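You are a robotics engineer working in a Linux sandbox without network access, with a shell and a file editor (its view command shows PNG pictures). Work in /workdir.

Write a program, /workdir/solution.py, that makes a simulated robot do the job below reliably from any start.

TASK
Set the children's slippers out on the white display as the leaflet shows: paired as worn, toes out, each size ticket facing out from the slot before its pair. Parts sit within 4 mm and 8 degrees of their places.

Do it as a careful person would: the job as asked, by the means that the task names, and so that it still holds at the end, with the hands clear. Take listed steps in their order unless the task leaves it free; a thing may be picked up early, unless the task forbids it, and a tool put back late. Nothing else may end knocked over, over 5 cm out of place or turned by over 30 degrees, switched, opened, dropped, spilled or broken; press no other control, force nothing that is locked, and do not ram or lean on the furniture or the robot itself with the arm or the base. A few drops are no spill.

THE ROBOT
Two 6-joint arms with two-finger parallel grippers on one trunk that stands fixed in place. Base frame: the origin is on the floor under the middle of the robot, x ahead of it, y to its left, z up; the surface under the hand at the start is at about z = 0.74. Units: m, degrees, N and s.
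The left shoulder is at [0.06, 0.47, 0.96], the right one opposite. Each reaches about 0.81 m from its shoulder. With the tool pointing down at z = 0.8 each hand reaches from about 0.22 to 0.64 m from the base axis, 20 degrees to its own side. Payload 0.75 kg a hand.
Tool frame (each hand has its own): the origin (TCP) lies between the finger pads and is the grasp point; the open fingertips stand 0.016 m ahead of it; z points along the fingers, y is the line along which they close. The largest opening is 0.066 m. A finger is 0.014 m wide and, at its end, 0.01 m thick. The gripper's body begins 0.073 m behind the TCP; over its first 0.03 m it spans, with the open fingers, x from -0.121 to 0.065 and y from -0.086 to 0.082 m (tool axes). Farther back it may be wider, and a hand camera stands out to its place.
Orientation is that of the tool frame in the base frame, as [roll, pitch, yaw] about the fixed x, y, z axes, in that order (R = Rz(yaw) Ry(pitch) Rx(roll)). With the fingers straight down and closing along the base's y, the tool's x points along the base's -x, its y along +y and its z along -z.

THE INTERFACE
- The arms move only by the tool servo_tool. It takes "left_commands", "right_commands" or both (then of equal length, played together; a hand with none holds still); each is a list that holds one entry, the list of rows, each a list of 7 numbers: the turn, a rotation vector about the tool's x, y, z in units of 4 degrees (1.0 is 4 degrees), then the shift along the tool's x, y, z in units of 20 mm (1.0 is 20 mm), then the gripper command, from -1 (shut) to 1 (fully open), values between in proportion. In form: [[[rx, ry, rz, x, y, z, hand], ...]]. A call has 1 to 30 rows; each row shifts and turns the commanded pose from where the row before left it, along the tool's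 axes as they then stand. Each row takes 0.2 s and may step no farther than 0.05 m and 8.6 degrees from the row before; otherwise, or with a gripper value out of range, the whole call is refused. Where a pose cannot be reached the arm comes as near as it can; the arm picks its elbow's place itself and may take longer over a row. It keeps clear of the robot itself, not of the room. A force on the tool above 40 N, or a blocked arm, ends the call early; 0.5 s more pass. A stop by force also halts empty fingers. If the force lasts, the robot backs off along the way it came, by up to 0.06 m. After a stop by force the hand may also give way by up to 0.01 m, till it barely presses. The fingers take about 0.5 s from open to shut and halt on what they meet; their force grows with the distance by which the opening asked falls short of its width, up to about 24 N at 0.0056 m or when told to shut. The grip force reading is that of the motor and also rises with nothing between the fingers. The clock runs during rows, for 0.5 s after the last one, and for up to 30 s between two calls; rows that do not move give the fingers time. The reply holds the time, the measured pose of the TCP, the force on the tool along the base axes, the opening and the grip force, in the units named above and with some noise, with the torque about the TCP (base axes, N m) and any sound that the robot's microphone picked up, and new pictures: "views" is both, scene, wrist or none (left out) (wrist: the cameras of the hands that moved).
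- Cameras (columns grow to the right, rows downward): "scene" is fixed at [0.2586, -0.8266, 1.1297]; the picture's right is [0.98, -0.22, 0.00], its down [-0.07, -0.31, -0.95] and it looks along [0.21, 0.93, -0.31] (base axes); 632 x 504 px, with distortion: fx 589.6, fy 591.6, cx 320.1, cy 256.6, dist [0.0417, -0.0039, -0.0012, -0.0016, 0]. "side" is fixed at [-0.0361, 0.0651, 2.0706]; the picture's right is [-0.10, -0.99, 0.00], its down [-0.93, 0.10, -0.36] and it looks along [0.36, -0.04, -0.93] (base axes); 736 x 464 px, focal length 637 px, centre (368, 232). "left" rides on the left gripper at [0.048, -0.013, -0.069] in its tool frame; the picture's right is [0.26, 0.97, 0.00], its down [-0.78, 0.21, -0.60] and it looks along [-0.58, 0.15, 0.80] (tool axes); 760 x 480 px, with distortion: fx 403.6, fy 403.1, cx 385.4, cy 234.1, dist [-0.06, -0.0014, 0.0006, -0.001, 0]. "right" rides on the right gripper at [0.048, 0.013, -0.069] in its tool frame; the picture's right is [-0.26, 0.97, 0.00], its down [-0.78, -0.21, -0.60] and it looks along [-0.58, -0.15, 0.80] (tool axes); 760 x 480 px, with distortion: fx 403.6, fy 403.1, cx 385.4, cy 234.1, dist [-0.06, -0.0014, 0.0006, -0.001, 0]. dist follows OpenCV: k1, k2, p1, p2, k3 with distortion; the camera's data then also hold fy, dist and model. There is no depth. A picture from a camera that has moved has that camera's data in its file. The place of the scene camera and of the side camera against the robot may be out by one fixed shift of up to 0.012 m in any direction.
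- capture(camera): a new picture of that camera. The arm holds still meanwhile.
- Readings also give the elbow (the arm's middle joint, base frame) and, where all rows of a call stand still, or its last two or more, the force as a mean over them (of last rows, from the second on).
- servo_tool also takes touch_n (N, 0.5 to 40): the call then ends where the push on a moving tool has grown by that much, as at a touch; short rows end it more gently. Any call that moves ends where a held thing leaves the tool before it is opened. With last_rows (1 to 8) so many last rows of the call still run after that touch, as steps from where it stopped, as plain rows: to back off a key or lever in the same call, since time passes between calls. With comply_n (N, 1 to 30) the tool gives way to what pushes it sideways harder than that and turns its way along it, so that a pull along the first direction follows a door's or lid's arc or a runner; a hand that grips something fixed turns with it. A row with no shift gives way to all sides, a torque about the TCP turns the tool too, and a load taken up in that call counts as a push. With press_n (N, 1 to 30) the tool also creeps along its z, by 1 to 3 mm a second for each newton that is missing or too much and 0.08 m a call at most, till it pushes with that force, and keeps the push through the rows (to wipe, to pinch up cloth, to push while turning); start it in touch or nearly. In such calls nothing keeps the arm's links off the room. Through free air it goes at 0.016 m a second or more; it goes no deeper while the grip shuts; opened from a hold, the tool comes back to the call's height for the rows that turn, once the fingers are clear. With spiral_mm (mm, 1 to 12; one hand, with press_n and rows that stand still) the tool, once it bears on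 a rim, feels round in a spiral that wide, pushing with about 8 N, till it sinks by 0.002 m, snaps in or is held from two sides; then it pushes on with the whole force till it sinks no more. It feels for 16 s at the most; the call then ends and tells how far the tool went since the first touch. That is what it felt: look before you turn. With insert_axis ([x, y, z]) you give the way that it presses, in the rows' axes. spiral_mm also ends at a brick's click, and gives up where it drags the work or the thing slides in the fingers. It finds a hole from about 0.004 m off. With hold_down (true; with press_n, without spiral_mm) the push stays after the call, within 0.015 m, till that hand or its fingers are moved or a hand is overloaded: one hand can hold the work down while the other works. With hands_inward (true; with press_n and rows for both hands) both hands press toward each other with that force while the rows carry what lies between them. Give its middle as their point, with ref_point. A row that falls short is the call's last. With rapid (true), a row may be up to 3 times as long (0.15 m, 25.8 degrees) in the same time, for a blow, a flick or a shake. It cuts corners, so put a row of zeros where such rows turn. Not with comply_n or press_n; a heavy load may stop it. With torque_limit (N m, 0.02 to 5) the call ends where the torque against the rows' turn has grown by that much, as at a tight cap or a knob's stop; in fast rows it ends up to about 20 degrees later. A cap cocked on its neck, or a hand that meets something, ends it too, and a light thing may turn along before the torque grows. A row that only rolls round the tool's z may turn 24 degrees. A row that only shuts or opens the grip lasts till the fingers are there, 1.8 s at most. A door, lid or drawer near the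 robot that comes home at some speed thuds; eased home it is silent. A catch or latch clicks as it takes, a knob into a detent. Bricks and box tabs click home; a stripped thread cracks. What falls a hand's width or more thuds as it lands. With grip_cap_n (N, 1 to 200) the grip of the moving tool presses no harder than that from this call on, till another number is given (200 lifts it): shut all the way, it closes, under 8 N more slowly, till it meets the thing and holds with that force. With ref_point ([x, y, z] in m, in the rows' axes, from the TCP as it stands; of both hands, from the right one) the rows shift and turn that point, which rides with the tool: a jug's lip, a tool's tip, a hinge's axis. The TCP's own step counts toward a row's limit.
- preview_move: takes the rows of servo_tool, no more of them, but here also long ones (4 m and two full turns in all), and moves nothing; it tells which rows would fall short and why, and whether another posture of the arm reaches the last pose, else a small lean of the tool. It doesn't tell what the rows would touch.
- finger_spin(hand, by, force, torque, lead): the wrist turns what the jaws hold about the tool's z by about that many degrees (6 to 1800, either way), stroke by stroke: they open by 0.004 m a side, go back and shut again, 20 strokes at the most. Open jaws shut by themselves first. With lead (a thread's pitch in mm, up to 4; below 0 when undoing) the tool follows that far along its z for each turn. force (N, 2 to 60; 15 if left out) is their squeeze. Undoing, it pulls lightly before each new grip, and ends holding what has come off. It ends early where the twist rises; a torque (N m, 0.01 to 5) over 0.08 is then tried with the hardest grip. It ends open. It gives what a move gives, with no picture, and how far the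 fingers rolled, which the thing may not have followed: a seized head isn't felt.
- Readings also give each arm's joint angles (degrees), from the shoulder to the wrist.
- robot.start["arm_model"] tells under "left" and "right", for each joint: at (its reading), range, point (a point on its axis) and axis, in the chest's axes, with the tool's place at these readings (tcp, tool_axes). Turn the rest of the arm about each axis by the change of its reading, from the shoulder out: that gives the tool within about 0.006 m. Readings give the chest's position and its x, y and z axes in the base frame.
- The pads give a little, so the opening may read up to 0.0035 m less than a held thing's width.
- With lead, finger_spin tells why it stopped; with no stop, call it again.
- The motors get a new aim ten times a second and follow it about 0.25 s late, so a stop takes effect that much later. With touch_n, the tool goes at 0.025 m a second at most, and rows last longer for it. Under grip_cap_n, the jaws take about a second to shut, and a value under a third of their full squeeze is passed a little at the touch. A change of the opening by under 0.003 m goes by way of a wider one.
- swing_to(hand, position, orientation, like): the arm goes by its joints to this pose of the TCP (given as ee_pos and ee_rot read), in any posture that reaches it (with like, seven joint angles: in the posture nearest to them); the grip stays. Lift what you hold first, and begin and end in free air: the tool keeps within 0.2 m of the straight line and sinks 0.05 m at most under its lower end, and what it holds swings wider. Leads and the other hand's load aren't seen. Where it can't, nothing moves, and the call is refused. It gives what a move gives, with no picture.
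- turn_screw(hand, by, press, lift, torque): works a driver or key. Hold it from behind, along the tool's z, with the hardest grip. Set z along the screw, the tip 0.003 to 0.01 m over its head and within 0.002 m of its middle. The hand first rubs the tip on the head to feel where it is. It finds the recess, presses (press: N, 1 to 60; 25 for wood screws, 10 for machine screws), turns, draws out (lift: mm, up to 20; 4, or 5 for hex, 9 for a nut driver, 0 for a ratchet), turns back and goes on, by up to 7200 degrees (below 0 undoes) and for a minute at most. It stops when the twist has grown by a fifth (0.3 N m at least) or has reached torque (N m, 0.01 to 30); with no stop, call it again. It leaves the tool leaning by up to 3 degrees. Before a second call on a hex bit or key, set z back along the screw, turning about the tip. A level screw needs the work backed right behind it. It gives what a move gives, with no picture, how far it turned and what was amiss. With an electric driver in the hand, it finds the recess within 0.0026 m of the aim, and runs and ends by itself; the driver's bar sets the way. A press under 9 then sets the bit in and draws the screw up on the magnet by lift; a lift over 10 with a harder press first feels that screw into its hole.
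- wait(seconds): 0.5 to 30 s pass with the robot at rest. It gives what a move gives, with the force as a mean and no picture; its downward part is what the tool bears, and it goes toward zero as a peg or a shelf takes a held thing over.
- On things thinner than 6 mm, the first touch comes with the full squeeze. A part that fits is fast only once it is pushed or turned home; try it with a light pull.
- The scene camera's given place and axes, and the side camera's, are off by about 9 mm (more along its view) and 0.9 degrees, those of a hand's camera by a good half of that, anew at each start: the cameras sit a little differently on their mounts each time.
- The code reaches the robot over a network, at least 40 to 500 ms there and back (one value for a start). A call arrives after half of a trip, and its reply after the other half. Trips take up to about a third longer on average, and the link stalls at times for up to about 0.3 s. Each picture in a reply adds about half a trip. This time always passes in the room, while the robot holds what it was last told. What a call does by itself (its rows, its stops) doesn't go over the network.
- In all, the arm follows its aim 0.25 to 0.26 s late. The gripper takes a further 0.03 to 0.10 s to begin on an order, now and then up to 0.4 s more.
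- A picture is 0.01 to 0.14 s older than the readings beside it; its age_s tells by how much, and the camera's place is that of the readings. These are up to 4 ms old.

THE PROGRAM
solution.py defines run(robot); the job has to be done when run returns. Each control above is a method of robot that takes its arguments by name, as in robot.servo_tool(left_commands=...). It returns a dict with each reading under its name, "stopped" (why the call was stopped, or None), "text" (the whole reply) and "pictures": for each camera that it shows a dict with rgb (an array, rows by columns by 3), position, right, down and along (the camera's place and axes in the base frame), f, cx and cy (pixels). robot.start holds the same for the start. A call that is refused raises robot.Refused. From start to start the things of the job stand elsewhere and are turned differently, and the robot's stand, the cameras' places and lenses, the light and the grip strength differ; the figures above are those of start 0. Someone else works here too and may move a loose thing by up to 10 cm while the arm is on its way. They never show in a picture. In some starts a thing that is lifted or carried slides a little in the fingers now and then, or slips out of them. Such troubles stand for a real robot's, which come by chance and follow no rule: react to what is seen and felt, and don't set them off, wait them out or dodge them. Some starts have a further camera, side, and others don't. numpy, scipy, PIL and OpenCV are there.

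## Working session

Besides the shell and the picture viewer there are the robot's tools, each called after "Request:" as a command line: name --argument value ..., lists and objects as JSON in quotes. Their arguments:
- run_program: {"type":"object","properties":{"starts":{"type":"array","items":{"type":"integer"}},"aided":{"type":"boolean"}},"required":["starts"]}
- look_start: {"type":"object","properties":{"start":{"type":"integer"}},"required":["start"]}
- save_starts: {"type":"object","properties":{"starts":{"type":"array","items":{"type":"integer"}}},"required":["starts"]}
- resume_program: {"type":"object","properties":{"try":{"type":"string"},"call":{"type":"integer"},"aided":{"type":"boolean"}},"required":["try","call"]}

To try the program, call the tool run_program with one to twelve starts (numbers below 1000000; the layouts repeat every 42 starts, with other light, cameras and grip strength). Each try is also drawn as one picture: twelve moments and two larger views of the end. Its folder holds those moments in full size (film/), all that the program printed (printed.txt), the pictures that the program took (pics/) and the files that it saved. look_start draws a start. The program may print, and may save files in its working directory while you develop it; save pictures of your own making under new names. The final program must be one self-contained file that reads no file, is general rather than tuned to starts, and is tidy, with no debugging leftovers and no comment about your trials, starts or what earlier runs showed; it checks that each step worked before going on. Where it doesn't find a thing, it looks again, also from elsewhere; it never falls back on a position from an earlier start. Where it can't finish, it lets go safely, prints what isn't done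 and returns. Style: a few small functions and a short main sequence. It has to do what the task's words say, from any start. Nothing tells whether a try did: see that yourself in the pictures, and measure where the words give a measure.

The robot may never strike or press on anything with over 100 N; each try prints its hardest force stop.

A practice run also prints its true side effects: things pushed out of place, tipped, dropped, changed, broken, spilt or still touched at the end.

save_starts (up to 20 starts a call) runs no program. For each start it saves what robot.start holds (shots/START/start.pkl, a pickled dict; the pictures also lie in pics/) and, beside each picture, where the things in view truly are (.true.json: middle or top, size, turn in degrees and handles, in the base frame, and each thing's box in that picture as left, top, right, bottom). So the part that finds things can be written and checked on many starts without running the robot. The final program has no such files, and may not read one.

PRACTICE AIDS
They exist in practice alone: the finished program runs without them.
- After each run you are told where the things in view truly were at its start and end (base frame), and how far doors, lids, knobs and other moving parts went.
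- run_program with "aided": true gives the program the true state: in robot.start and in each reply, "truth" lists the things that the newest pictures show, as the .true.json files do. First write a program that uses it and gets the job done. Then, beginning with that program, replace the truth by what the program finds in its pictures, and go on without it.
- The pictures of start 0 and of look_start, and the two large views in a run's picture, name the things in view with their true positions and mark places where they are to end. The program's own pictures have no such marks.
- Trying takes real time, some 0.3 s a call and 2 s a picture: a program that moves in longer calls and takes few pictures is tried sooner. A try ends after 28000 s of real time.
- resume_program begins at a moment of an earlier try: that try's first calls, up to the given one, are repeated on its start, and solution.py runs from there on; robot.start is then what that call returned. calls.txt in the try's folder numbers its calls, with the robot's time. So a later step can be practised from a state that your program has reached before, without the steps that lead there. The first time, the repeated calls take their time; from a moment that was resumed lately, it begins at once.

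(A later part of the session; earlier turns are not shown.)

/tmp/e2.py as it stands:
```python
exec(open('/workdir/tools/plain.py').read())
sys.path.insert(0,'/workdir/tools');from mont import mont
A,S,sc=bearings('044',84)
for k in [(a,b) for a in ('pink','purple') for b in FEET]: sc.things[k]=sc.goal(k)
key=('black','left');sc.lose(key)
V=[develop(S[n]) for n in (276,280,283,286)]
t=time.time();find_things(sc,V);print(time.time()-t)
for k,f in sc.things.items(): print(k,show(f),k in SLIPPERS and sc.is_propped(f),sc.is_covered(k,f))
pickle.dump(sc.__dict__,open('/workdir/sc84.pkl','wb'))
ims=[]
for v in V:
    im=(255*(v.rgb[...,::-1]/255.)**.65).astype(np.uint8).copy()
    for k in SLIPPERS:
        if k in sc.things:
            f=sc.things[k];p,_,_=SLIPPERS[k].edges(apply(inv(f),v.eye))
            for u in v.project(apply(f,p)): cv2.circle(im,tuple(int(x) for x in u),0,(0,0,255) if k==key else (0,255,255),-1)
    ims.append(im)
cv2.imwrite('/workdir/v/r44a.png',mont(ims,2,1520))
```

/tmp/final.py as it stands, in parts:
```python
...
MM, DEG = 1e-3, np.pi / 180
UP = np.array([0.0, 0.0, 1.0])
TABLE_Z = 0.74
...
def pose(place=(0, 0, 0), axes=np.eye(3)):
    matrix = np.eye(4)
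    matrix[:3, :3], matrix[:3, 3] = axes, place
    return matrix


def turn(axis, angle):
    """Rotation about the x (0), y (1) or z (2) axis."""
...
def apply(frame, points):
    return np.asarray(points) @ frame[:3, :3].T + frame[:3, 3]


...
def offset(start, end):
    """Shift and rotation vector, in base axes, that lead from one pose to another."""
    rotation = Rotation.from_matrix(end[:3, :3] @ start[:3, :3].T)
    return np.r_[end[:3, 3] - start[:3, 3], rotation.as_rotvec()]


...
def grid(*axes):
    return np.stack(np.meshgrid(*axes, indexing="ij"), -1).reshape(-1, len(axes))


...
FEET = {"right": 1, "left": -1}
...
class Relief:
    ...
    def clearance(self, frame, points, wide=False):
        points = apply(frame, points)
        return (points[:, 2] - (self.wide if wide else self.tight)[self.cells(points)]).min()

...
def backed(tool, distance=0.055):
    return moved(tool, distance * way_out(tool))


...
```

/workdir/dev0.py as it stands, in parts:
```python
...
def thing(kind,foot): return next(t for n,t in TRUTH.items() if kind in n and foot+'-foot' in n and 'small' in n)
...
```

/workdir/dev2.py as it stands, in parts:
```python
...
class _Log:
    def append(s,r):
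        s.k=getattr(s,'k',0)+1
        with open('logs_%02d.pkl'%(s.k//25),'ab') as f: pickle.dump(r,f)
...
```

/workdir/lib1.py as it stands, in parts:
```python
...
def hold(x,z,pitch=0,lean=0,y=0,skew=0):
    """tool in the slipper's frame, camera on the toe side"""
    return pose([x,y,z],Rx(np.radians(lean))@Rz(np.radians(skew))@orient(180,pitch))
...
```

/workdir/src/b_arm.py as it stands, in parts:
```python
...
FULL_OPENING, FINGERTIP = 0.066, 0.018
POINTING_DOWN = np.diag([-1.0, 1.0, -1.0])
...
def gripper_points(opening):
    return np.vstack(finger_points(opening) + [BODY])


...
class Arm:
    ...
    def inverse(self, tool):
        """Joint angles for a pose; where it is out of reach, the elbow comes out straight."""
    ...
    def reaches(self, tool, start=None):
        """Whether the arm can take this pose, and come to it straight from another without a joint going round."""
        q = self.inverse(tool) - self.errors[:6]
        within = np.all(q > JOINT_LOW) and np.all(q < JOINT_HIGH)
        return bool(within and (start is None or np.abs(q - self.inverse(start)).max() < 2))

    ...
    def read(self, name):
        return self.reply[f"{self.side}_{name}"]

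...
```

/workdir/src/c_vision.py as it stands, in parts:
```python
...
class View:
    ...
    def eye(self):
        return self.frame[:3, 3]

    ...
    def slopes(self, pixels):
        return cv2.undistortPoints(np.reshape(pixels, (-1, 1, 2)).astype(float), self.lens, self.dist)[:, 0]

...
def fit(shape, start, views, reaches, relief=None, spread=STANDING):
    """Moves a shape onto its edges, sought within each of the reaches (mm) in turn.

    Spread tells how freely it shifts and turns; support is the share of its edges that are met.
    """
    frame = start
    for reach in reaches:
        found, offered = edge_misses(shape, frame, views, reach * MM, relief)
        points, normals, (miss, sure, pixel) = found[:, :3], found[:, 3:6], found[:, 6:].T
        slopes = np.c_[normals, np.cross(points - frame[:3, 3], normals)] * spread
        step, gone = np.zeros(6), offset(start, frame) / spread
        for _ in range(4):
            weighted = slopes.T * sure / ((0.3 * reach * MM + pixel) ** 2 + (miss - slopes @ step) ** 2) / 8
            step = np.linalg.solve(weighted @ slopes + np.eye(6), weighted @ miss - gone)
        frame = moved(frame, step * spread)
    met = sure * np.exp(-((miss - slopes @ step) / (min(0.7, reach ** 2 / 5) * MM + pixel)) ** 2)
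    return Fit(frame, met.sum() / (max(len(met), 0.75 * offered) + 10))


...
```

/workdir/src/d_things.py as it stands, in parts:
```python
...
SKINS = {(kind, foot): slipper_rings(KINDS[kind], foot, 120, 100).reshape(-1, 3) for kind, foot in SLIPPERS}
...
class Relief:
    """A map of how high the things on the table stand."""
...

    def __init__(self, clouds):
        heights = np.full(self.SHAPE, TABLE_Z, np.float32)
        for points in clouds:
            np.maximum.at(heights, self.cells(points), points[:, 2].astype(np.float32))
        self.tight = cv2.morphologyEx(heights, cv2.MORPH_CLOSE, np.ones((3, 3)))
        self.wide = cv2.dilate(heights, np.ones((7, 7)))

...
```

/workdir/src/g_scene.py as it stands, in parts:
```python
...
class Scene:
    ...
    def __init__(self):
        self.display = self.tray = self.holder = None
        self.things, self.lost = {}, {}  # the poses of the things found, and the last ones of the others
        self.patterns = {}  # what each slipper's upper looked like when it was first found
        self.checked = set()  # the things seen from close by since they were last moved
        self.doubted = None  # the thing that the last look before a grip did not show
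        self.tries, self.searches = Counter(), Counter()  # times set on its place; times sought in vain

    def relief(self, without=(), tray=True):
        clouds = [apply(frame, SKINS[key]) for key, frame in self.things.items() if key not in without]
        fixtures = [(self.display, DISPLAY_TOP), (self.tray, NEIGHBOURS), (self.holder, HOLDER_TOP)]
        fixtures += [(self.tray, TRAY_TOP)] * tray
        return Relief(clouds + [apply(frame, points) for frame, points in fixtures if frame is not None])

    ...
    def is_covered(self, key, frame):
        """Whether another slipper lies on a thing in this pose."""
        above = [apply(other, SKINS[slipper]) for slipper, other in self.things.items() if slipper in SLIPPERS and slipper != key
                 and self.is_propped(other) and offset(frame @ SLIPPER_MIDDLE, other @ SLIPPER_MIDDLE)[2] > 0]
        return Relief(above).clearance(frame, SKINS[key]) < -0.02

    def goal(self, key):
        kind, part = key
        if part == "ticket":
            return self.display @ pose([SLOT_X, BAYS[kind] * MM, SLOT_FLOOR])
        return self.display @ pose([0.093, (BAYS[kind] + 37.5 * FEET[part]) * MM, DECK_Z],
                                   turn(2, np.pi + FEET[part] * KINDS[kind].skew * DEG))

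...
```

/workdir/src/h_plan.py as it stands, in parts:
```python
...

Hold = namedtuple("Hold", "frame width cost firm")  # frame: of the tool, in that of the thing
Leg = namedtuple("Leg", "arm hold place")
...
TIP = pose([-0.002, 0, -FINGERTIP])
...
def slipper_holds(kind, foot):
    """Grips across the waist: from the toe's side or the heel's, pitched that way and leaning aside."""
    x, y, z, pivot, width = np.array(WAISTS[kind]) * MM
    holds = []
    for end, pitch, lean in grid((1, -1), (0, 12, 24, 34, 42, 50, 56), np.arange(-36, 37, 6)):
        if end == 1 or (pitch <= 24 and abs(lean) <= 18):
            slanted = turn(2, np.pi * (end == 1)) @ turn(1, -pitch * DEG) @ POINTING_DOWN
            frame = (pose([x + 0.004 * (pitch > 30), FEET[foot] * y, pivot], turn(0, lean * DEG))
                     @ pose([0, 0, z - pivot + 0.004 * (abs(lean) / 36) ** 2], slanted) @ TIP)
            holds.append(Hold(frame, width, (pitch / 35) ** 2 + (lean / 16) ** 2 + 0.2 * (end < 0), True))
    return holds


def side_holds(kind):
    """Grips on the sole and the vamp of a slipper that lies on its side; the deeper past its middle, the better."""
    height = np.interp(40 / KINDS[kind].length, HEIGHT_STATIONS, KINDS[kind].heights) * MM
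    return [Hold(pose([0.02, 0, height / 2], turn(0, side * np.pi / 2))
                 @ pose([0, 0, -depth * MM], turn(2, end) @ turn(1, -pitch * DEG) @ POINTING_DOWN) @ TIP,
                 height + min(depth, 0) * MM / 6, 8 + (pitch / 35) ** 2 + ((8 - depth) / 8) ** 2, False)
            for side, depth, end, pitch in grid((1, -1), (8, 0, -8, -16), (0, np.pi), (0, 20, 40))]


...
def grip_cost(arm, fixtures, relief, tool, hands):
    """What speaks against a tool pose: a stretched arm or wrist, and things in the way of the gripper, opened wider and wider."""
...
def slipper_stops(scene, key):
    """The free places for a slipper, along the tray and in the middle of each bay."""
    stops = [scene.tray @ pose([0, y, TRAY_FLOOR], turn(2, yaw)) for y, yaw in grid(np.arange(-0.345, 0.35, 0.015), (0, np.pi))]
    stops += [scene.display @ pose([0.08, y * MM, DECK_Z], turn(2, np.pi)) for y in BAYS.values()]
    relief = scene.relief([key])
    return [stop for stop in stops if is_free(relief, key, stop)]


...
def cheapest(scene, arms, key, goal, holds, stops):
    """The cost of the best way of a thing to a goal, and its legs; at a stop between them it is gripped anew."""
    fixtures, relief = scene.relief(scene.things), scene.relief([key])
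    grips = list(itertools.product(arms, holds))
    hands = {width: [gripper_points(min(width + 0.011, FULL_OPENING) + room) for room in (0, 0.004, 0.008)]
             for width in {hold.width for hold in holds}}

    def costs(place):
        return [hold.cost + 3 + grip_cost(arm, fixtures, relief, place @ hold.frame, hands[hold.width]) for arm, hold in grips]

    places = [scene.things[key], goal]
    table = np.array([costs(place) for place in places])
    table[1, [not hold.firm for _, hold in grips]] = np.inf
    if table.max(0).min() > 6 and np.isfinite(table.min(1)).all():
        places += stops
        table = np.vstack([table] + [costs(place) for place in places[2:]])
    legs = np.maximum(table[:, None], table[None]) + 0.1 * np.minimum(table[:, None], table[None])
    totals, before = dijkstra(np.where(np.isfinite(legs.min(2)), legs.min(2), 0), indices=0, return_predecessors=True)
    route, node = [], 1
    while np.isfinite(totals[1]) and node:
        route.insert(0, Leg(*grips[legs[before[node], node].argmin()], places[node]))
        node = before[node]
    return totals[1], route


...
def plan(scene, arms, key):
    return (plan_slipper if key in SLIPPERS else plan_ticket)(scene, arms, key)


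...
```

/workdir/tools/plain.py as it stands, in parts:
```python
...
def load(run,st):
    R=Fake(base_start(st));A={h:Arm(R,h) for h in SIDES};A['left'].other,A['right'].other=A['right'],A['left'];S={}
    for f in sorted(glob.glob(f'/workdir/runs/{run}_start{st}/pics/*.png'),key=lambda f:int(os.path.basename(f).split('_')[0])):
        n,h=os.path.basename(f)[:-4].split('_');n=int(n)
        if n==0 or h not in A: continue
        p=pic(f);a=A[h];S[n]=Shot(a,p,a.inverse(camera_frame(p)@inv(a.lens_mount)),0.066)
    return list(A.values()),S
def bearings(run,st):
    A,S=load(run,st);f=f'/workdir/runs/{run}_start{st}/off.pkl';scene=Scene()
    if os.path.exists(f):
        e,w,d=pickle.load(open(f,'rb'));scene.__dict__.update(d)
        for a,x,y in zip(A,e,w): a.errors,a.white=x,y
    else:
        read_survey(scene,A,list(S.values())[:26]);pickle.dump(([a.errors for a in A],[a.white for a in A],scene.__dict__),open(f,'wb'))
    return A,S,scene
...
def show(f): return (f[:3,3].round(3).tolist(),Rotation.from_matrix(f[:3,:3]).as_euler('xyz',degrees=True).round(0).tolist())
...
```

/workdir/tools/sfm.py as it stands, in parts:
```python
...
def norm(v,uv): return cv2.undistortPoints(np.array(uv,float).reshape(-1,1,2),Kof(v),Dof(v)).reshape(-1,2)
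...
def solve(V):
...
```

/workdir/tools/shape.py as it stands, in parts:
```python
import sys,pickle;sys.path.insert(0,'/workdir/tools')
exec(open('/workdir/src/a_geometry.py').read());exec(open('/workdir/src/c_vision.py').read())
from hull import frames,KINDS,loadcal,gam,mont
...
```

View /workdir/v/r44b.png

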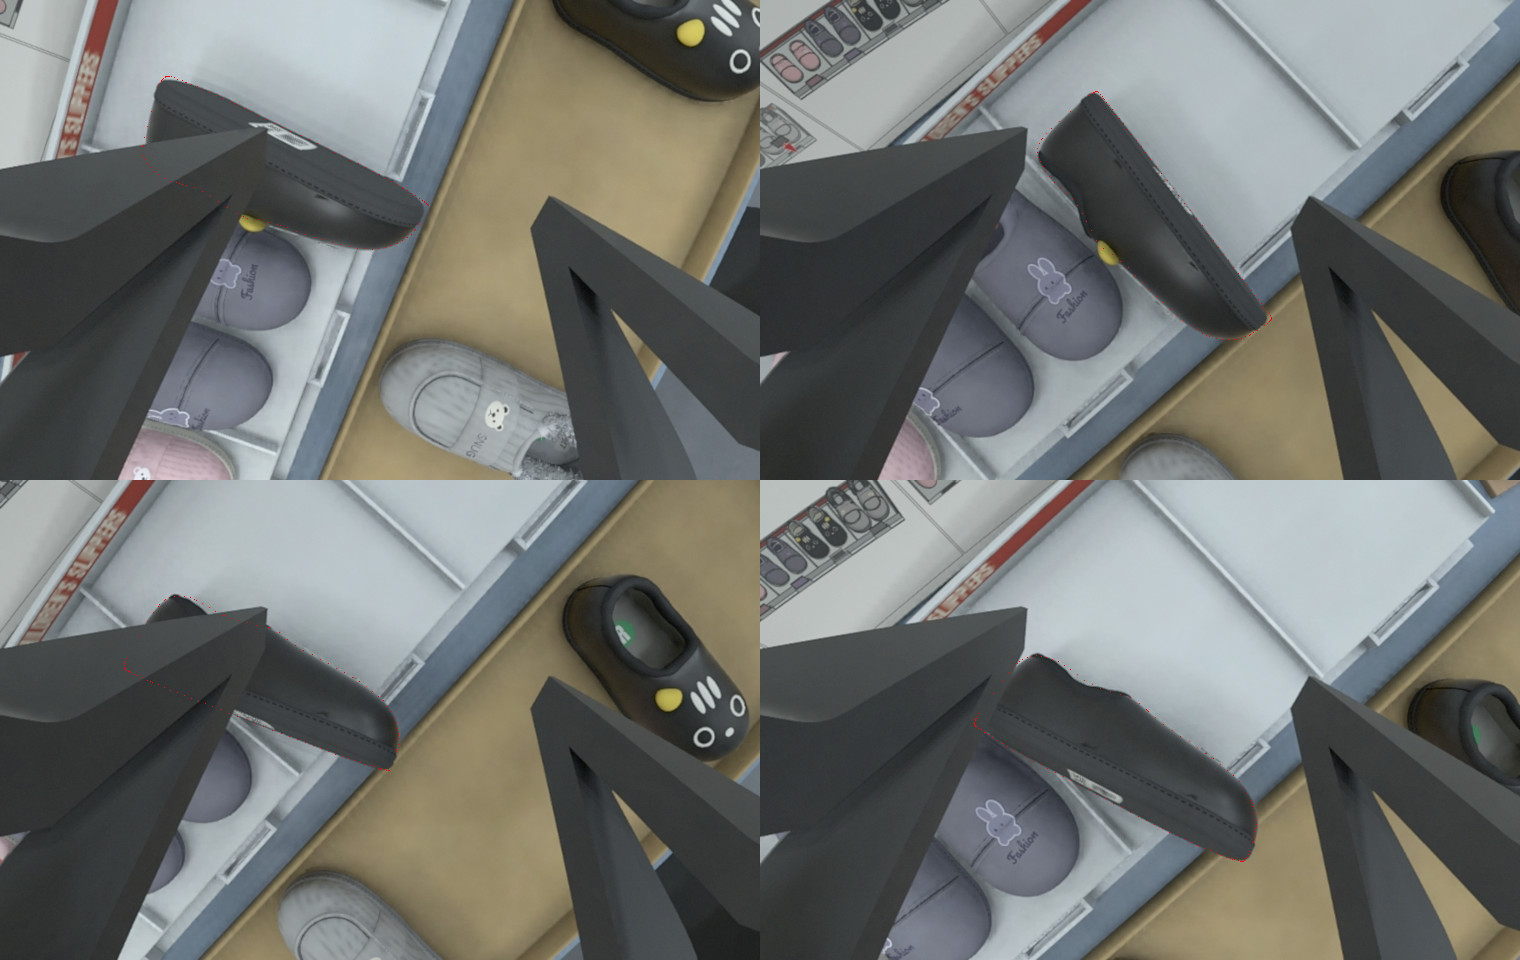

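View /workdir/v/r44c.png

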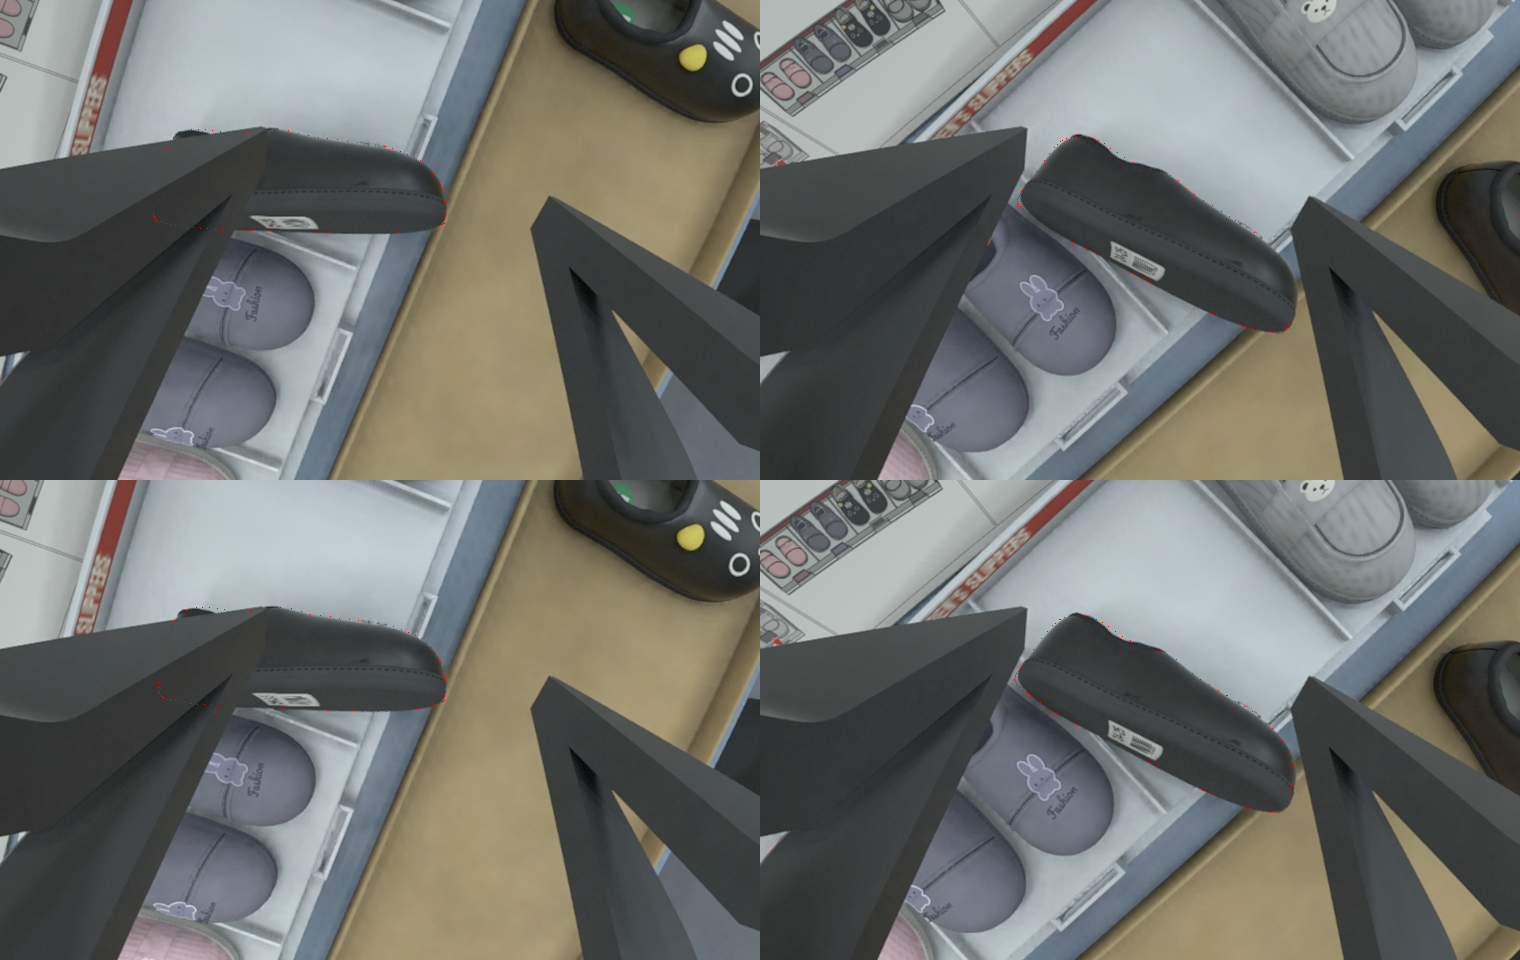

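```bash
cd /workdir; cat > /tmp/e5.py <<'E'
import pickle,glob,re,os,numpy as np
from collections import defaultdict
R=defaultdict(list)
for d in sorted(glob.glob('/workdir/runs/0[2-4]*/')):
    if not(os.path.exists(d+'moves.pkl') and os.path.exists(d+'notes.txt')): continue
    try: M=pickle.load(open(d+'moves.pkl','rb'))
    except Exception: continue
    L=[l.split() for l in open(d+'notes.txt')]
    for i,l in enumerate(L):
        if len(l)>5 and l[2]=='carry' and l[3][2] in 'LR' and '/' in l[5]:
            a=int(l[0]);b=next((int(x[0]) for x in L[i+1:] if int(x[0])>a),99999)
            ms=[m for m in M if a<m['n']<=b and m['side']==l[4]]
            k=next((j for j,m in enumerate(ms) if not m['way'] and m['width']<.0635),None)
            if k is None: continue
            w=[];lost=False
            for m in ms[k:]:
                if m['stopped'] and 'left the tool' in m['stopped']: lost=True;break
                if m['width']>.064: break
                w.append(m['width'])
            if w: R[l[3][:2]].append((l[5],l[3],round(w[0]*1e3,1),round((w[-1]-w[0])*1e3,1),lost,d.split('/')[-2]))
for k,v in R.items():
    print(k,len(v),'lost',sum(x[4] for x in v),[x for x in v if x[4]])
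    G=defaultdict(list)
    for x in v:
        p,le=map(int,x[0].split('/'));G[(abs(p)//15*15,abs(le)//12*12)].append(x)
    for g in sorted(G): print('   ',g,len(G[g]),'w0 %.1f'%np.mean([x[2] for x in G[g]]),'creep',np.percentile([x[3] for x in G[g]],[0,25,50]).round(1),'lost',sum(x[4] for x in G[g]))
E
python3 /tmp/e5.py; sed -n 95,174p src/b_arm.py
```

```text
pu 195 lost 1 [('12/0', 'puR', 55.3, 0.0, True, '031_start51')]
    (0, 0) 68 w0 55.3 creep [-3.2  0.   0. ] lost 1
    (0, 12) 1 w0 56.7 creep [-2.9 -2.9 -2.9] lost 0
    (0, 24) 4 w0 58.6 creep [-6.3 -1.6  0. ] lost 0
    (0, 36) 1 w0 39.1 creep [0. 0. 0.] lost 0
    (15, 0) 67 w0 55.7 creep [-1.5  0.   0. ] lost 0
    (15, 12) 5 w0 57.2 creep [-1.1 -0.1 -0.1] lost 0
    (15, 24) 1 w0 56.5 creep [-0.2 -0.2 -0.2] lost 0
    (30, 0) 27 w0 55.9 creep [-0.3  0.   0. ] lost 0
    (30, 12) 15 w0 58.0 creep [-0.9  0.   0. ] lost 0
    (45, 0) 5 w0 58.3 creep [0. 0. 0.] lost 0
    (45, 12) 1 w0 59.8 creep [0. 0. 0.] lost 0
pi 146 lost 3 [('12/-6', 'piL', 54.3, 0.0, True, '025_start7'), ('0/-6', 'piL', 52.2, 0.0, True, '031_start58'), ('12/0', 'piR', 53.9, 0.0, True, '032_start2')]
    (0, 0) 132 w0 51.8 creep [-3.7  0.   0. ] lost 3
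    (0, 12) 9 w0 53.7 creep [-0.7  0.   0. ] lost 0
    (0, 24) 1 w0 54.7 creep [0. 0. 0.] lost 0
    (15, 12) 2 w0 54.5 creep [-2.6 -2.4 -2.2] lost 0
    (45, 0) 1 w0 54.6 creep [0. 0. 0.] lost 0
    (45, 12) 1 w0 55.5 creep [0. 0. 0.] lost 0
bl 223 lost 18 [('42/30', 'blL', 62.8, 0.0, True, '022_start21'), ('42/24', 'blR', 58.7, 0.0, True, '022_start36'), ('42/30', 'blL', 62.9, 0.0, True, '025_start7'), ('12/-6', 'blL', 58.1, 0.0, True, '028_start23'), ('0/0', 'blL', 57.0, 0.0, True, '028_start24'), ('0/0', 'blL', 57.2, 0.0, True, '029_start29'), ('0/0', 'blL', 57.8, 0.0, True, '031_start51'), ('0/0', 'blL', 57.5, 0.0, True, '031_start51'), ('42/18', 'blL', 61.1, 0.0, True, '031_start52'), ('12/36', 'blR', 58.8, 0.0, True, '032_start2'), ('0/36', 'blL', 59.8, 0.0, True, '032_start2'), ('0/-30', 'blL', 60.1, 0.0, True, '032_start8'), ('0/24', 'blR', 58.9, 0.0, True, '032_start8'), ('42/30', 'blL', 62.4, 0.0, True, '033_start49'), ('42/30', 'blL', 63.0, 0.0, True, '033_start63'), ('50/18', 'blR', 53.1, 0.0, True, '033_start78'), ('0/36', 'blL', 59.7, 0.0, True, '041_start91'), ('24/36', 'blL', 58.0, 0.0, True, '041_start91')]
    (0, 0) 70 w0 57.9 creep [-34.5   0.    0. ] lost 5
    (0, 12) 3 w0 58.1 creep [-1.6 -1.6 -1.5] lost 0
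    (0, 24) 4 w0 59.9 creep [-5.8 -1.4  0. ] lost 2
    (0, 36) 4 w0 44.6 creep [0. 0. 0.] lost 3
    (0, 84) 2 w0 40.5 creep [-0.4 -0.3 -0.2] lost 0
    (15, 0) 15 w0 58.2 creep [-2.8 -0.   0. ] lost 0
    (15, 12) 4 w0 59.5 creep [-3.  -2.1 -0.9] lost 0
    (15, 36) 1 w0 58.0 creep [0. 0. 0.] lost 1
    (30, 0) 29 w0 57.0 creep [-1.  0.  0.] lost 0
    (30, 12) 53 w0 58.4 creep [-3.  -0.8  0. ] lost 1
    (30, 24) 17 w0 60.4 creep [-1.5  0.   0. ] lost 5
    (30, 36) 1 w0 33.3 creep [0. 0. 0.] lost 0
    (45, 0) 2 w0 59.2 creep [0. 0. 0.] lost 0
    (45, 12) 18 w0 59.6 creep [-2.3  0.   0. ] lost 1
gr 180 lost 7 [('0/0', 'grR', 58.9, 0.0, True, '022_start32'), ('12/-6', 'grR', 59.7, 0.0, True, '029_start29'), ('0/0', 'grR', 59.2, 0.0, True, '030_start13'), ('12/24', 'grL', 55.8, 0.0, True, '030_start2'), ('0/0', 'grR', 59.0, 0.0, True, '031_start51'), ('12/30', 'grR', 62.2, 0.0, True, '032_start4'), ('24/-30', 'grR', 61.7, 0.0, True, '032_start4')]
    (0, 0) 102 w0 58.9 creep [-4.1  0.   0. ] lost 4
    (0, 12) 13 w0 59.3 creep [-1.8 -0.3  0. ] lost 0
    (0, 24) 4 w0 59.4 creep [-5.  -2.2 -0.6] lost 2
    (15, 0) 25 w0 58.9 creep [-2.6  0.   0. ] lost 0
    (15, 12) 2 w0 61.1 creep [-0.4 -0.3 -0.2] lost 0
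    (15, 24) 2 w0 61.0 creep [-2.1 -1.6 -1. ] lost 1
    (30, 0) 19 w0 57.0 creep [-0.9  0.   0. ] lost 0
    (30, 12) 10 w0 61.3 creep [-1.2  0.   0. ] lost 0
    (45, 12) 3 w0 62.8 creep [-0.1 -0.   0. ] lost 0
        signs = np.where([1, 0, 0, 1, 0, 1], -SIDES[self.side], 1)
        return np.delete(self.read("joint angles"), 2) * DEG * signs

    def correction(self, q, errors):
        return self.forward(q + errors[:6]) @ inv(self.forward(q))

    @property
    def tool(self):
        return self.correction(self.joints(), self.errors) @ self.reading()

    def camera(self, q, given, errors):
        """The true pose of the hand camera, from the one that came with its picture."""
        return self.correction(q, errors) @ given @ moved(np.eye(4), errors[6:])

    def aim_for(self, tool):
        """The pose to command next, so that the tool comes to this one."""
        q, load = self.inverse(tool), np.ones(6)
        load[1] = norm((tool[:3, 3] - self.shoulder)[:2]) / 0.5
        self.sense, self.goal = np.clip(self.sense + (q - self.inverse(self.goal)) / (0.3 * DEG), -1, 1), tool
        return self.forward(q - self.errors[:6] + self.lead + load * (FRICTION * self.sense - SAG))

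    def follow(self, tools, rest=0, **options):
        """Moves through these poses. Tells whether it got through without a stop."""
        rows, grip = [], self.opening / FULL_OPENING * 2 - 1
        for tool in tools:
            for aim in between(self.aim, self.aim_for(tool), 0.045, 8.3 * DEG):
                step = offset(np.eye(4), inv(self.aim) @ aim)
                rows.append([*(step[3:] / (4 * DEG)).tolist(), *(step[:3] / 0.02).tolist(), grip])
                self.aim = aim
        rows += [[0.0] * 6 + [grip]] * rest
        for first in range(0, len(rows), 30):
            self.reply = self.robot.servo_tool(**{f"{self.side}_commands": [rows[first:first + 30]]}, **options)
            if self.reply["stopped"]:
                self.aim, self.adrift = self.aim_for(self.tool), True
                return False
        if norm(offset(self.goal, self.tool) * [1, 1, 1, 0.15, 0.15, 0.15]) > 0.04:
            self.aim, self.adrift = self.aim_for(self.tool), True
            self.realign()
            raise Trouble(f"the {self.side} arm has not followed")
        return True

    def realign(self):
        """Sets the commanded pose anew where it is no longer known; the hand is in free air."""
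        if self.adrift:
            angles = Rotation.from_matrix(self.aim[:3, :3]).as_euler("xyz", degrees=True)
            with contextlib.suppress(self.robot.Refused):
                self.reply = self.robot.swing_to(hand=self.side, position=self.aim[:3, 3].tolist(),
                                                 orientation=angles.tolist(), like=list(self.read("joint angles")))
                self.adrift = False

    def go(self, tools, **options):
        if not self.follow(tools, **options):
            raise Trouble(f"the {self.side} arm was stopped: {self.reply['stopped']}")

    def slide(self, tool, step=0.012):
        self.go(between(self.goal, tool, step))

    def approach(self, tool, away, gaps, **options):
        """Comes to a pose from one direction, and learns the joints' lag at these mm before it."""
        for gap in gaps:
            self.slide(moved(tool, gap * MM * away))
            self.lead += 0.7 * np.clip(self.inverse(self.goal) - self.inverse(self.tool), -2 * DEG, 2 * DEG)
        return self.follow(between(self.goal, tool, 0.012), **options)

    def trim(self, ways, within, point=(0, 0, 0)):
        """Brings a point of the tool onto its goal along some directions, by the joints that stick least."""
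        q, target = self.inverse(self.goal), apply(self.goal, point)
        slopes = np.array([ways @ (apply(self.forward(q + 1e-4 * joint), point) - target) / 1e-4 for joint in FINE_JOINTS])
        for _ in range(6):
            error = ways @ (target - apply(self.tool, point))
            if norm(error) < within:
                return True
            self.lead += 0.7 * np.clip(error, -0.003, 0.003) @ np.linalg.pinv(slopes) @ FINE_JOINTS
            self.go([self.goal])
        return False

    def grip(self, opening, **options):
        self.opening = float(np.clip(opening, 0, FULL_OPENING))
        self.follow([], rest=2, **options)
        return self.read("grip_width")
```

```bash
cd /workdir; cat > /tmp/e6.py <<'E'
exec(open('/workdir/tools/plain.py').read())
A,S,sc=bearings('044',133)
for k in [(a,b) for a in ('pink','purple') for b in FEET]: sc.things[k]=sc.goal(k)
key=('black','left');fx,rel=sc.relief(sc.things),sc.relief([key]);H=slipper_holds(*key)
hands=[gripper_points(FULL_OPENING+r) for r in (0,.004,.008)]
def pl(h): z=h.frame[:3,2];return round(np.degrees(np.arcsin(-z[0]))),round(np.degrees(np.arctan2(z[1],-z[2])))
stops=slipper_stops(sc,key);print(len(stops))
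for a in A:
    for h in H:
        t=sc.goal(key)@h.frame
        if a.reaches(t):
            c=grip_cost(a,fx,rel,t,hands);q=np.degrees(a.inverse(t))
            cs=[grip_cost(a,fx,rel,s@h.frame,hands) for s in stops] if np.isfinite(c) else [np.inf]
            print(a.side,pl(h),'hold %.1f goal %.1f'%(h.cost,c),q.round(0),'backed',a.reaches(backed(t),t),'fix %.4f'%min(fx.clearance(backed(t,g),hands[0]) for g in (0,.015,.035)),'start %.1f'%grip_cost(a,fx,rel,sc.things[key]@h.frame,hands),'best stop %.1f'%min(cs),show(stops[int(np.argmin(cs))])[0])
E
python3 /tmp/e6.py; sed -n 1,94p src/b_arm.py
```

```text
49
left (34, 36) hold 6.0 goal 3.9 [-37.  66.  40.  -4.  26. -47.] backed True fix 0.0026 start 5.9 best stop 2.0 [0.431, 0.376, 0.743]
left (42, 30) hold 5.0 goal 2.1 [-40.  67.  40.  24.  26. -71.] backed True fix 0.0050 start 0.0 best stop 0.0 [0.429, -0.014, 0.743]
left (42, 36) hold 6.5 goal 7.3 [-39.  64.  47.  22.  17. -73.] backed True fix 0.0022 start 6.1 best stop 3.2 [0.431, 0.406, 0.743]
left (50, 24) hold 4.3 goal 3.4 [-43.  69.  38.  46.  30. -89.] backed True fix 0.0075 start inf best stop 0.2 [0.643, 0.048, 0.769]
left (50, 30) hold 5.6 goal 1.9 [ -42.   66.   45.   52.   23. -100.] backed True fix 0.0046 start inf best stop 6.8 [0.643, 0.048, 0.769]
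left (50, 36) hold 7.1 goal 13.1 [ -41.   64.   51.   63.   16. -115.] backed True fix 0.0019 start inf best stop inf [0.427, -0.209, 0.743]
left (56, 30) hold 6.1 goal 2.3 [ -44.   67.   46.   72.   25. -119.] backed True fix 0.0044 start inf best stop 0.9 [0.643, 0.048, 0.769]
left (56, 36) hold 7.6 goal 8.1 [ -43.   66.   51.   84.   21. -136.] backed True fix 0.0016 start inf best stop inf [0.427, -0.209, 0.743]
right (42, -36) hold 6.5 goal inf [ 39.  68.  39. -10.  20.  59.] backed True fix -0.0055 start inf best stop inf [0.427, -0.209, 0.743]
right (50, -36) hold 7.1 goal inf [ 42.  67.  45. -49.  15.  98.] backed True fix -0.0063 start inf best stop inf [0.427, -0.209, 0.743]
right (50, -30) hold 5.6 goal inf [ 43.  69.  39. -42.  23.  87.] backed True fix -0.0034 start inf best stop inf [0.427, -0.209, 0.743]
right (56, -36) hold 7.6 goal inf [ 43.  68.  46. -77.  18. 126.] backed True fix -0.0063 start inf best stop inf [0.427, -0.209, 0.743]
right (56, -30) hold 6.1 goal inf [ 44.  70.  41. -64.  23. 109.] backed True fix -0.0040 start inf best stop inf [0.427, -0.209, 0.743]


# ---------------------------------------------------------------- the arms

SIDES = {"left": 1, "right": -1}
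UPPER_ARM, FOREARM, HAND = np.array([0.06, 0.0, 0.3]), 0.3, 0.2
JOINT_LOW = np.array([-120, -60, 24, -115, 12, -170]) * DEG
JOINT_HIGH = np.array([120, 69.3, 150, 115, 122, 170]) * DEG
JOINT_STEP = np.array([3.5, 3.5, 4.5, 6, 6, 7]) * DEG
FULL_OPENING, FINGERTIP = 0.066, 0.018
POINTING_DOWN = np.diag([-1.0, 1.0, -1.0])
# How far the soft joints lie off their command, by weight and by friction, at half a metre's reach.
SAG = np.array([0, 1.0, 0.4, 0, 0, 0]) * DEG
FRICTION = np.array([0.05, 0.7, 0.38, 0.2, 0.25, 0.2]) * DEG
FINE_JOINTS = np.eye(6)[[0, 3, 4]]
TOUCH = 18  # N; more than the joints' friction shows


def finger_points(opening):
    """Points on each of the two fingers, in the tool frame."""
    back, across, out = grid(np.r_[0:36:4, 40:80:8] * MM, np.linspace(-1, 1, 5), [0, 1]).T
    x = 0.002 + 0.07 * back + across * (0.0045 + 0.26 * back)
    y = opening / 2 + 0.001 + out * (0.0035 + 0.38 * back * (1 - 0.55 * np.abs(across)))
    return [np.c_[x, side * y, FINGERTIP - back] for side in (1, -1)]


BODY = np.vstack([grid(np.linspace(-28, 28, 5), np.linspace(-82, 82, 13), [-74, -108]),
                  grid(np.linspace(32, 68, 4), np.linspace(-30, 30, 6), [-62, -88]),
                  grid(np.linspace(-121, -60, 5), np.linspace(-35, 35, 6), [-90, -140])]) * MM


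def gripper_points(opening):
    return np.vstack(finger_points(opening) + [BODY])


def camera_frame(picture):
    left, _, right = np.linalg.svd(np.c_[picture["right"], picture["down"], picture["along"]])
    return pose(picture["position"], left @ right)


class Arm:
    """One arm. Poses are true ones: the calibrated error of its readings is taken out."""

    def __init__(self, robot, side):
        self.robot, self.side, self.reply, self.other = robot, side, robot.start, None
        self.home = pose([0.28, 0.54 * SIDES[side], 1.03], POINTING_DOWN)
        self.load = self.held = None  # the thing in the fingers, and its pose in the tool frame
        self.shoulder = np.array([0.06, 0.47 * SIDES[side], 0.96])
        self.errors = np.zeros(12)  # of the six joint readings, then of the camera's mount
        self.white = np.zeros(3, np.float32)  # the log colour of the deck in its camera
        self.lens_mount = inv(self.reading()) @ camera_frame(robot.start["pictures"][side])
        self.aim = self.forward(self.inverse(self.reading()) - 0.6 * SAG)  # the pose commanded
        self.goal, self.opening = self.reading(), FULL_OPENING  # the true pose that this is meant to give
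        self.sense, self.lead = np.zeros(6), np.zeros(6)  # the way each joint last turned, and its learnt lag
        self.adrift = False  # whether the robot has changed the commanded pose by itself

    def forward(self, q):
        waist = turn(2, q[0])
        forearm = waist @ turn(1, q[1] + q[2])
        axes = forearm @ turn(2, q[3]) @ turn(1, q[4]) @ turn(2, q[5])
        wrist = self.shoulder + waist @ turn(1, q[1]) @ UPPER_ARM + FOREARM * forearm[:, 2]
        return pose(wrist + HAND * axes[:, 2], axes)

    def inverse(self, tool):
        """Joint angles for a pose; where it is out of reach, the elbow comes out straight."""
        wrist = tool[:3, 3] - HAND * tool[:3, 2] - self.shoulder
        upper, kink = norm(UPPER_ARM), np.arctan2(UPPER_ARM[0], UPPER_ARM[2])
        bend = np.arccos(np.clip((wrist @ wrist - upper ** 2 - FOREARM ** 2) / (2 * upper * FOREARM), -1, 1))
        waist = np.arctan2(wrist[1], wrist[0])
        lift = (np.arctan2(norm(wrist[:2]), wrist[2])
                - np.arctan2(FOREARM * np.sin(bend), upper + FOREARM * np.cos(bend)))
        rest = (turn(2, waist) @ turn(1, lift + bend)).T @ tool[:3, :3]
        return np.array([waist, lift - kink, bend + kink, np.arctan2(rest[1, 2], rest[0, 2]),
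                         np.arccos(np.clip(rest[2, 2], -1, 1)), np.arctan2(rest[2, 1], -rest[2, 0])])

    def reaches(self, tool, start=None):
        """Whether the arm can take this pose, and come to it straight from another without a joint going round."""
        q = self.inverse(tool) - self.errors[:6]
        within = np.all(q > JOINT_LOW) and np.all(q < JOINT_HIGH)
        return bool(within and (start is None or np.abs(q - self.inverse(start)).max() < 2))

    def sweep(self, start, end):
        """Poses along the way that turns all joints evenly, the start left out."""
        first, last = self.inverse(start), self.inverse(end)
        count = int(np.abs((last - first) / JOINT_STEP).max()) + 1
        return [self.forward(q) for q in np.linspace(first, last, count + 1)[1:]]

    def read(self, name):
        return self.reply[f"{self.side}_{name}"]

    def reading(self):
        return pose(self.read("ee_pos"), Rotation.from_euler("xyz", self.read("ee_rot"), degrees=True).as_matrix())

    def joints(self):
```

```bash
cd /workdir; python3 - <<'E'
def sub(p,old,new):
    s=open(p).read();assert s.count(old)==1,(p,old);open(p,'w').write(s.replace(old,new))
sub('src/g_scene.py',"""        return Relief(above).clearance(frame, SKINS[key]) < -0.02
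""","""        return Relief(above, floor=0).clearance(frame, SKINS[key]) < -0.02
""")
sub('src/d_things.py',"""    def __init__(self, clouds):
        heights = np.full(self.SHAPE, TABLE_Z, np.float32)""","""    def __init__(self, clouds, floor=TABLE_Z):
        heights = np.full(self.SHAPE, floor, np.float32)""")
sub('src/c_vision.py','''    Spread tells how freely it shifts and turns; support is the share of its edges that are met.
''','''    Spread tells how freely it shifts and turns, and the table bears it; support is the share of its edges that are met.
''')
sub('src/c_vision.py',"""        step, gone = np.zeros(6), offset(start, frame) / spread
        for _ in range(4):
            weighted = slopes.T * sure / ((0.3 * reach * MM + pixel) ** 2 + (miss - slopes @ step) ** 2) / 8
            step = np.linalg.solve(weighted @ slopes + np.eye(6), weighted @ miss - gone)
""","""        body = apply(frame, shape.points.reshape(-1, 3)[::5])
        sunk, lifts = TABLE_Z - 0.002 - body[:, 2], np.c_[0 * body + UP, np.cross(body - frame[:3, 3], UP)] * spread
        step, gone = np.zeros(6), offset(start, frame) / spread
        for _ in range(4):
            weighted = slopes.T * sure / ((0.3 * reach * MM + pixel) ** 2 + (miss - slopes @ step) ** 2) / 8
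            borne = lifts.T * (sunk > lifts @ step) / (0.3 * MM) ** 2
            step = np.linalg.solve(weighted @ slopes + borne @ lifts + np.eye(6), weighted @ miss + borne @ sunk - gone)
""")
sub('src/h_plan.py','''Hold = namedtuple("Hold", "frame width cost firm")  # frame: of the tool, in that of the thing''',
'''# Frame: of the tool, in that of the thing. Weakness: the cost of each metre that the thing is carried so.
Hold = namedtuple("Hold", "frame width cost firm weakness", defaults=[0])''')
sub('src/h_plan.py','''            holds.append(Hold(frame, width, (pitch / 35) ** 2 + (lean / 16) ** 2 + 0.2 * (end < 0), True))
''','''            cost = (pitch / 35) ** 2 + (lean / 16) ** 2 + 0.2 * (end < 0)
            holds.append(Hold(frame, width, cost, True, 8 * max(abs(lean) - 18, 0)))
''')
sub('src/h_plan.py','''    legs = np.maximum(table[:, None], table[None]) + 0.1 * np.minimum(table[:, None], table[None])
''','''    spots = np.array(places)[:, :3, 3]
    legs = (np.maximum(table[:, None], table[None]) + 0.1 * np.minimum(table[:, None], table[None])
            + norm(spots[:, None] - spots, axis=2, keepdims=True) * [hold.weakness for _, hold in grips])
''')
sub('src/h_plan.py','''    return [Hold(pose([0.02, 0, height / 2], turn(0, side * np.pi / 2))
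                 @ pose([0, 0, -depth * MM], turn(2, end) @ turn(1, -pitch * DEG) @ POINTING_DOWN) @ TIP,
                 height + min(depth, 0) * MM / 6, 8 + (pitch / 35) ** 2 + ((8 - depth) / 8) ** 2, False)
            for side, depth, end, pitch in grid((1, -1), (8, 0, -8, -16), (0, np.pi), (0, 20, 40))]
''','''    return [Hold(pose([0.02, 0, height / 2], turn(0, side * (90 + lean) * DEG))
                 @ pose([0, 0, -depth * MM], turn(2, end) @ turn(1, -pitch * DEG) @ POINTING_DOWN) @ TIP,
                 height + min(depth, 0) * MM / 6, 8 + (pitch / 35) ** 2 + ((8 - depth) / 8) ** 2 + (lean / 5) ** 2, False)
            for side, lean, depth, end, pitch in grid((1, -1), (0, -12, 12), (8, 0, -8, -16), (0, np.pi), (0, 20, 40, 55))]
''')
E
cat > /tmp/e7.py <<'E'
exec(open('/workdir/tools/plain.py').read())
A,S,sc=bearings('044',133);key=('black','left')
sc.__dict__.update(pickle.load(open('/workdir/bench/sc133_379.pkl','rb')))
fx,rel=sc.relief(sc.things),sc.relief([key]);hands=[gripper_points(.056+r) for r in (0,.004,.008)]
for h,g in zip(side_holds('black'),grid((1,-1),(0,-12,12),(8,0,-8,-16),(0,1),(0,20,40,55))):
    c=[grip_cost(a,fx,rel,sc.things[key]@h.frame,hands) for a in A]
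    if np.isfinite(min(c)): print(g,np.round(c,1),end='; ')
for n in (379,294,530):
    sc.__dict__.update(pickle.load(open(f'/workdir/bench/sc133_{n}.pkl','rb')))
    t=time.time();c,legs=plan(sc,A,key);print('\n',n,round(time.time()-t),'plan',c,[(l.arm.side,show(l.hold.frame),show(l.place)) for l in legs])
E
sed -i 's/r44a/r44d/' /tmp/e2.py; python3 /tmp/e7.py > /tmp/o1.txt 2>&1 & python3 /tmp/e2.py > /tmp/o2.txt 2>&1; wait; cat /tmp/o1.txt; tail -1 /tmp/o2.txt; head -1 /tmp/o2.txt; cat tools/fk.py
```

```text
[ 1  0  0  1 55] [inf 3.5]; [ 1  0 -8  1 55] [inf 2.7]; [  1   0 -16   1  55] [inf 2.1]; 
 379 13 plan inf []

 294 11 plan 35.638467757582205 [('left', ([0.024, 0.01, 0.023], [90.0, 0.0, -20.0]), ([0.431, 0.376, 0.761], [40.0, -0.0, 180.0])), ('left', ([-0.005, 0.001, 0.043], [180.0, 0.0, -0.0]), ([0.431, 0.391, 0.761], [-40.0, -0.0, 180.0])), ('left', ([0.012, -0.006, 0.04], [-156.0, 40.0, 16.0]), ([0.643, 0.048, 0.769], [0.0, 0.0, -180.0])), ('left', ([0.014, -0.008, 0.038], [-145.0, 44.0, 26.0]), ([0.656, 0.01, 0.769], [0.0, 0.0, -178.0]))]

 530 22 plan inf []
('black', 'left') ([0.425, 0.278, 0.751], [-9.0, -5.0, 51.0]) True False
14.808377265930176
exec(open('/workdir/tools/dv.py').read())
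def tp(T,k,f):
    t=next((t for n,t in T.items() if k in n and f+'-foot' in n and 'small' in n),None);return t and pose([*t['centre'][:2],.744],turn(2,np.radians(t['yaw']-90)))
ORDER=[('black','left'),('pink','right'),('grey','right'),('purple','left'),('pink','left'),('black','right'),('purple','right'),('grey','left')]
def fake(s,off=(.134,.075)):
    T=truth(s);S=Scene();P=[tp(T,*k) for k in ORDER];Y=np.linspace(.339,-.339,8);ok=[i for i in range(8) if P[i] is not None]
    t=T.get('long carton tray')
    if t: S.tray=pose([*t['centre'][:2],.74],turn(2,np.radians(t['yaw']+90)))
    else:
        sl=np.median([(P[i][0,3]-P[j][0,3])/(Y[i]-Y[j]) for i in ok for j in ok if i<j])
        S.tray=pose([np.median([P[i][0,3]-sl*Y[i] for i in ok]),np.median([P[i][1,3]-Y[i] for i in ok]),.74],turn(2,-sl))
    S.display=pose(S.tray[:3,3]+[*off,0])
    names=('purple','grey','pink','black');k=next(k for k in names if k+' size ticket' in T);t=T[k+' size ticket']
    S.holder=pose([*t['centre'][:2],.746],turn(2,np.radians(t['yaw']+90)))@inv(HOLDER_SLOTS[names.index(k)])
    for i,k in enumerate(ORDER): S.things[k]=P[i] if P[i] is not None else S.tray@pose([0,Y[i],.004],turn(2,np.pi*(0,1,0,1,0,1,0,1)[i]))
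    for k,h in zip(names,HOLDER_SLOTS): S.things[k,'ticket']=S.holder@h
    return S,[Arm(Fake(start(s)),h) for h in SIDES]
def hd(h):
    z=h.frame[:3,2];return '%d/%d'%(round(np.degrees(np.arcsin(-z[0]))),round(np.degrees(np.arctan2(z[1],-z[2]))))
```

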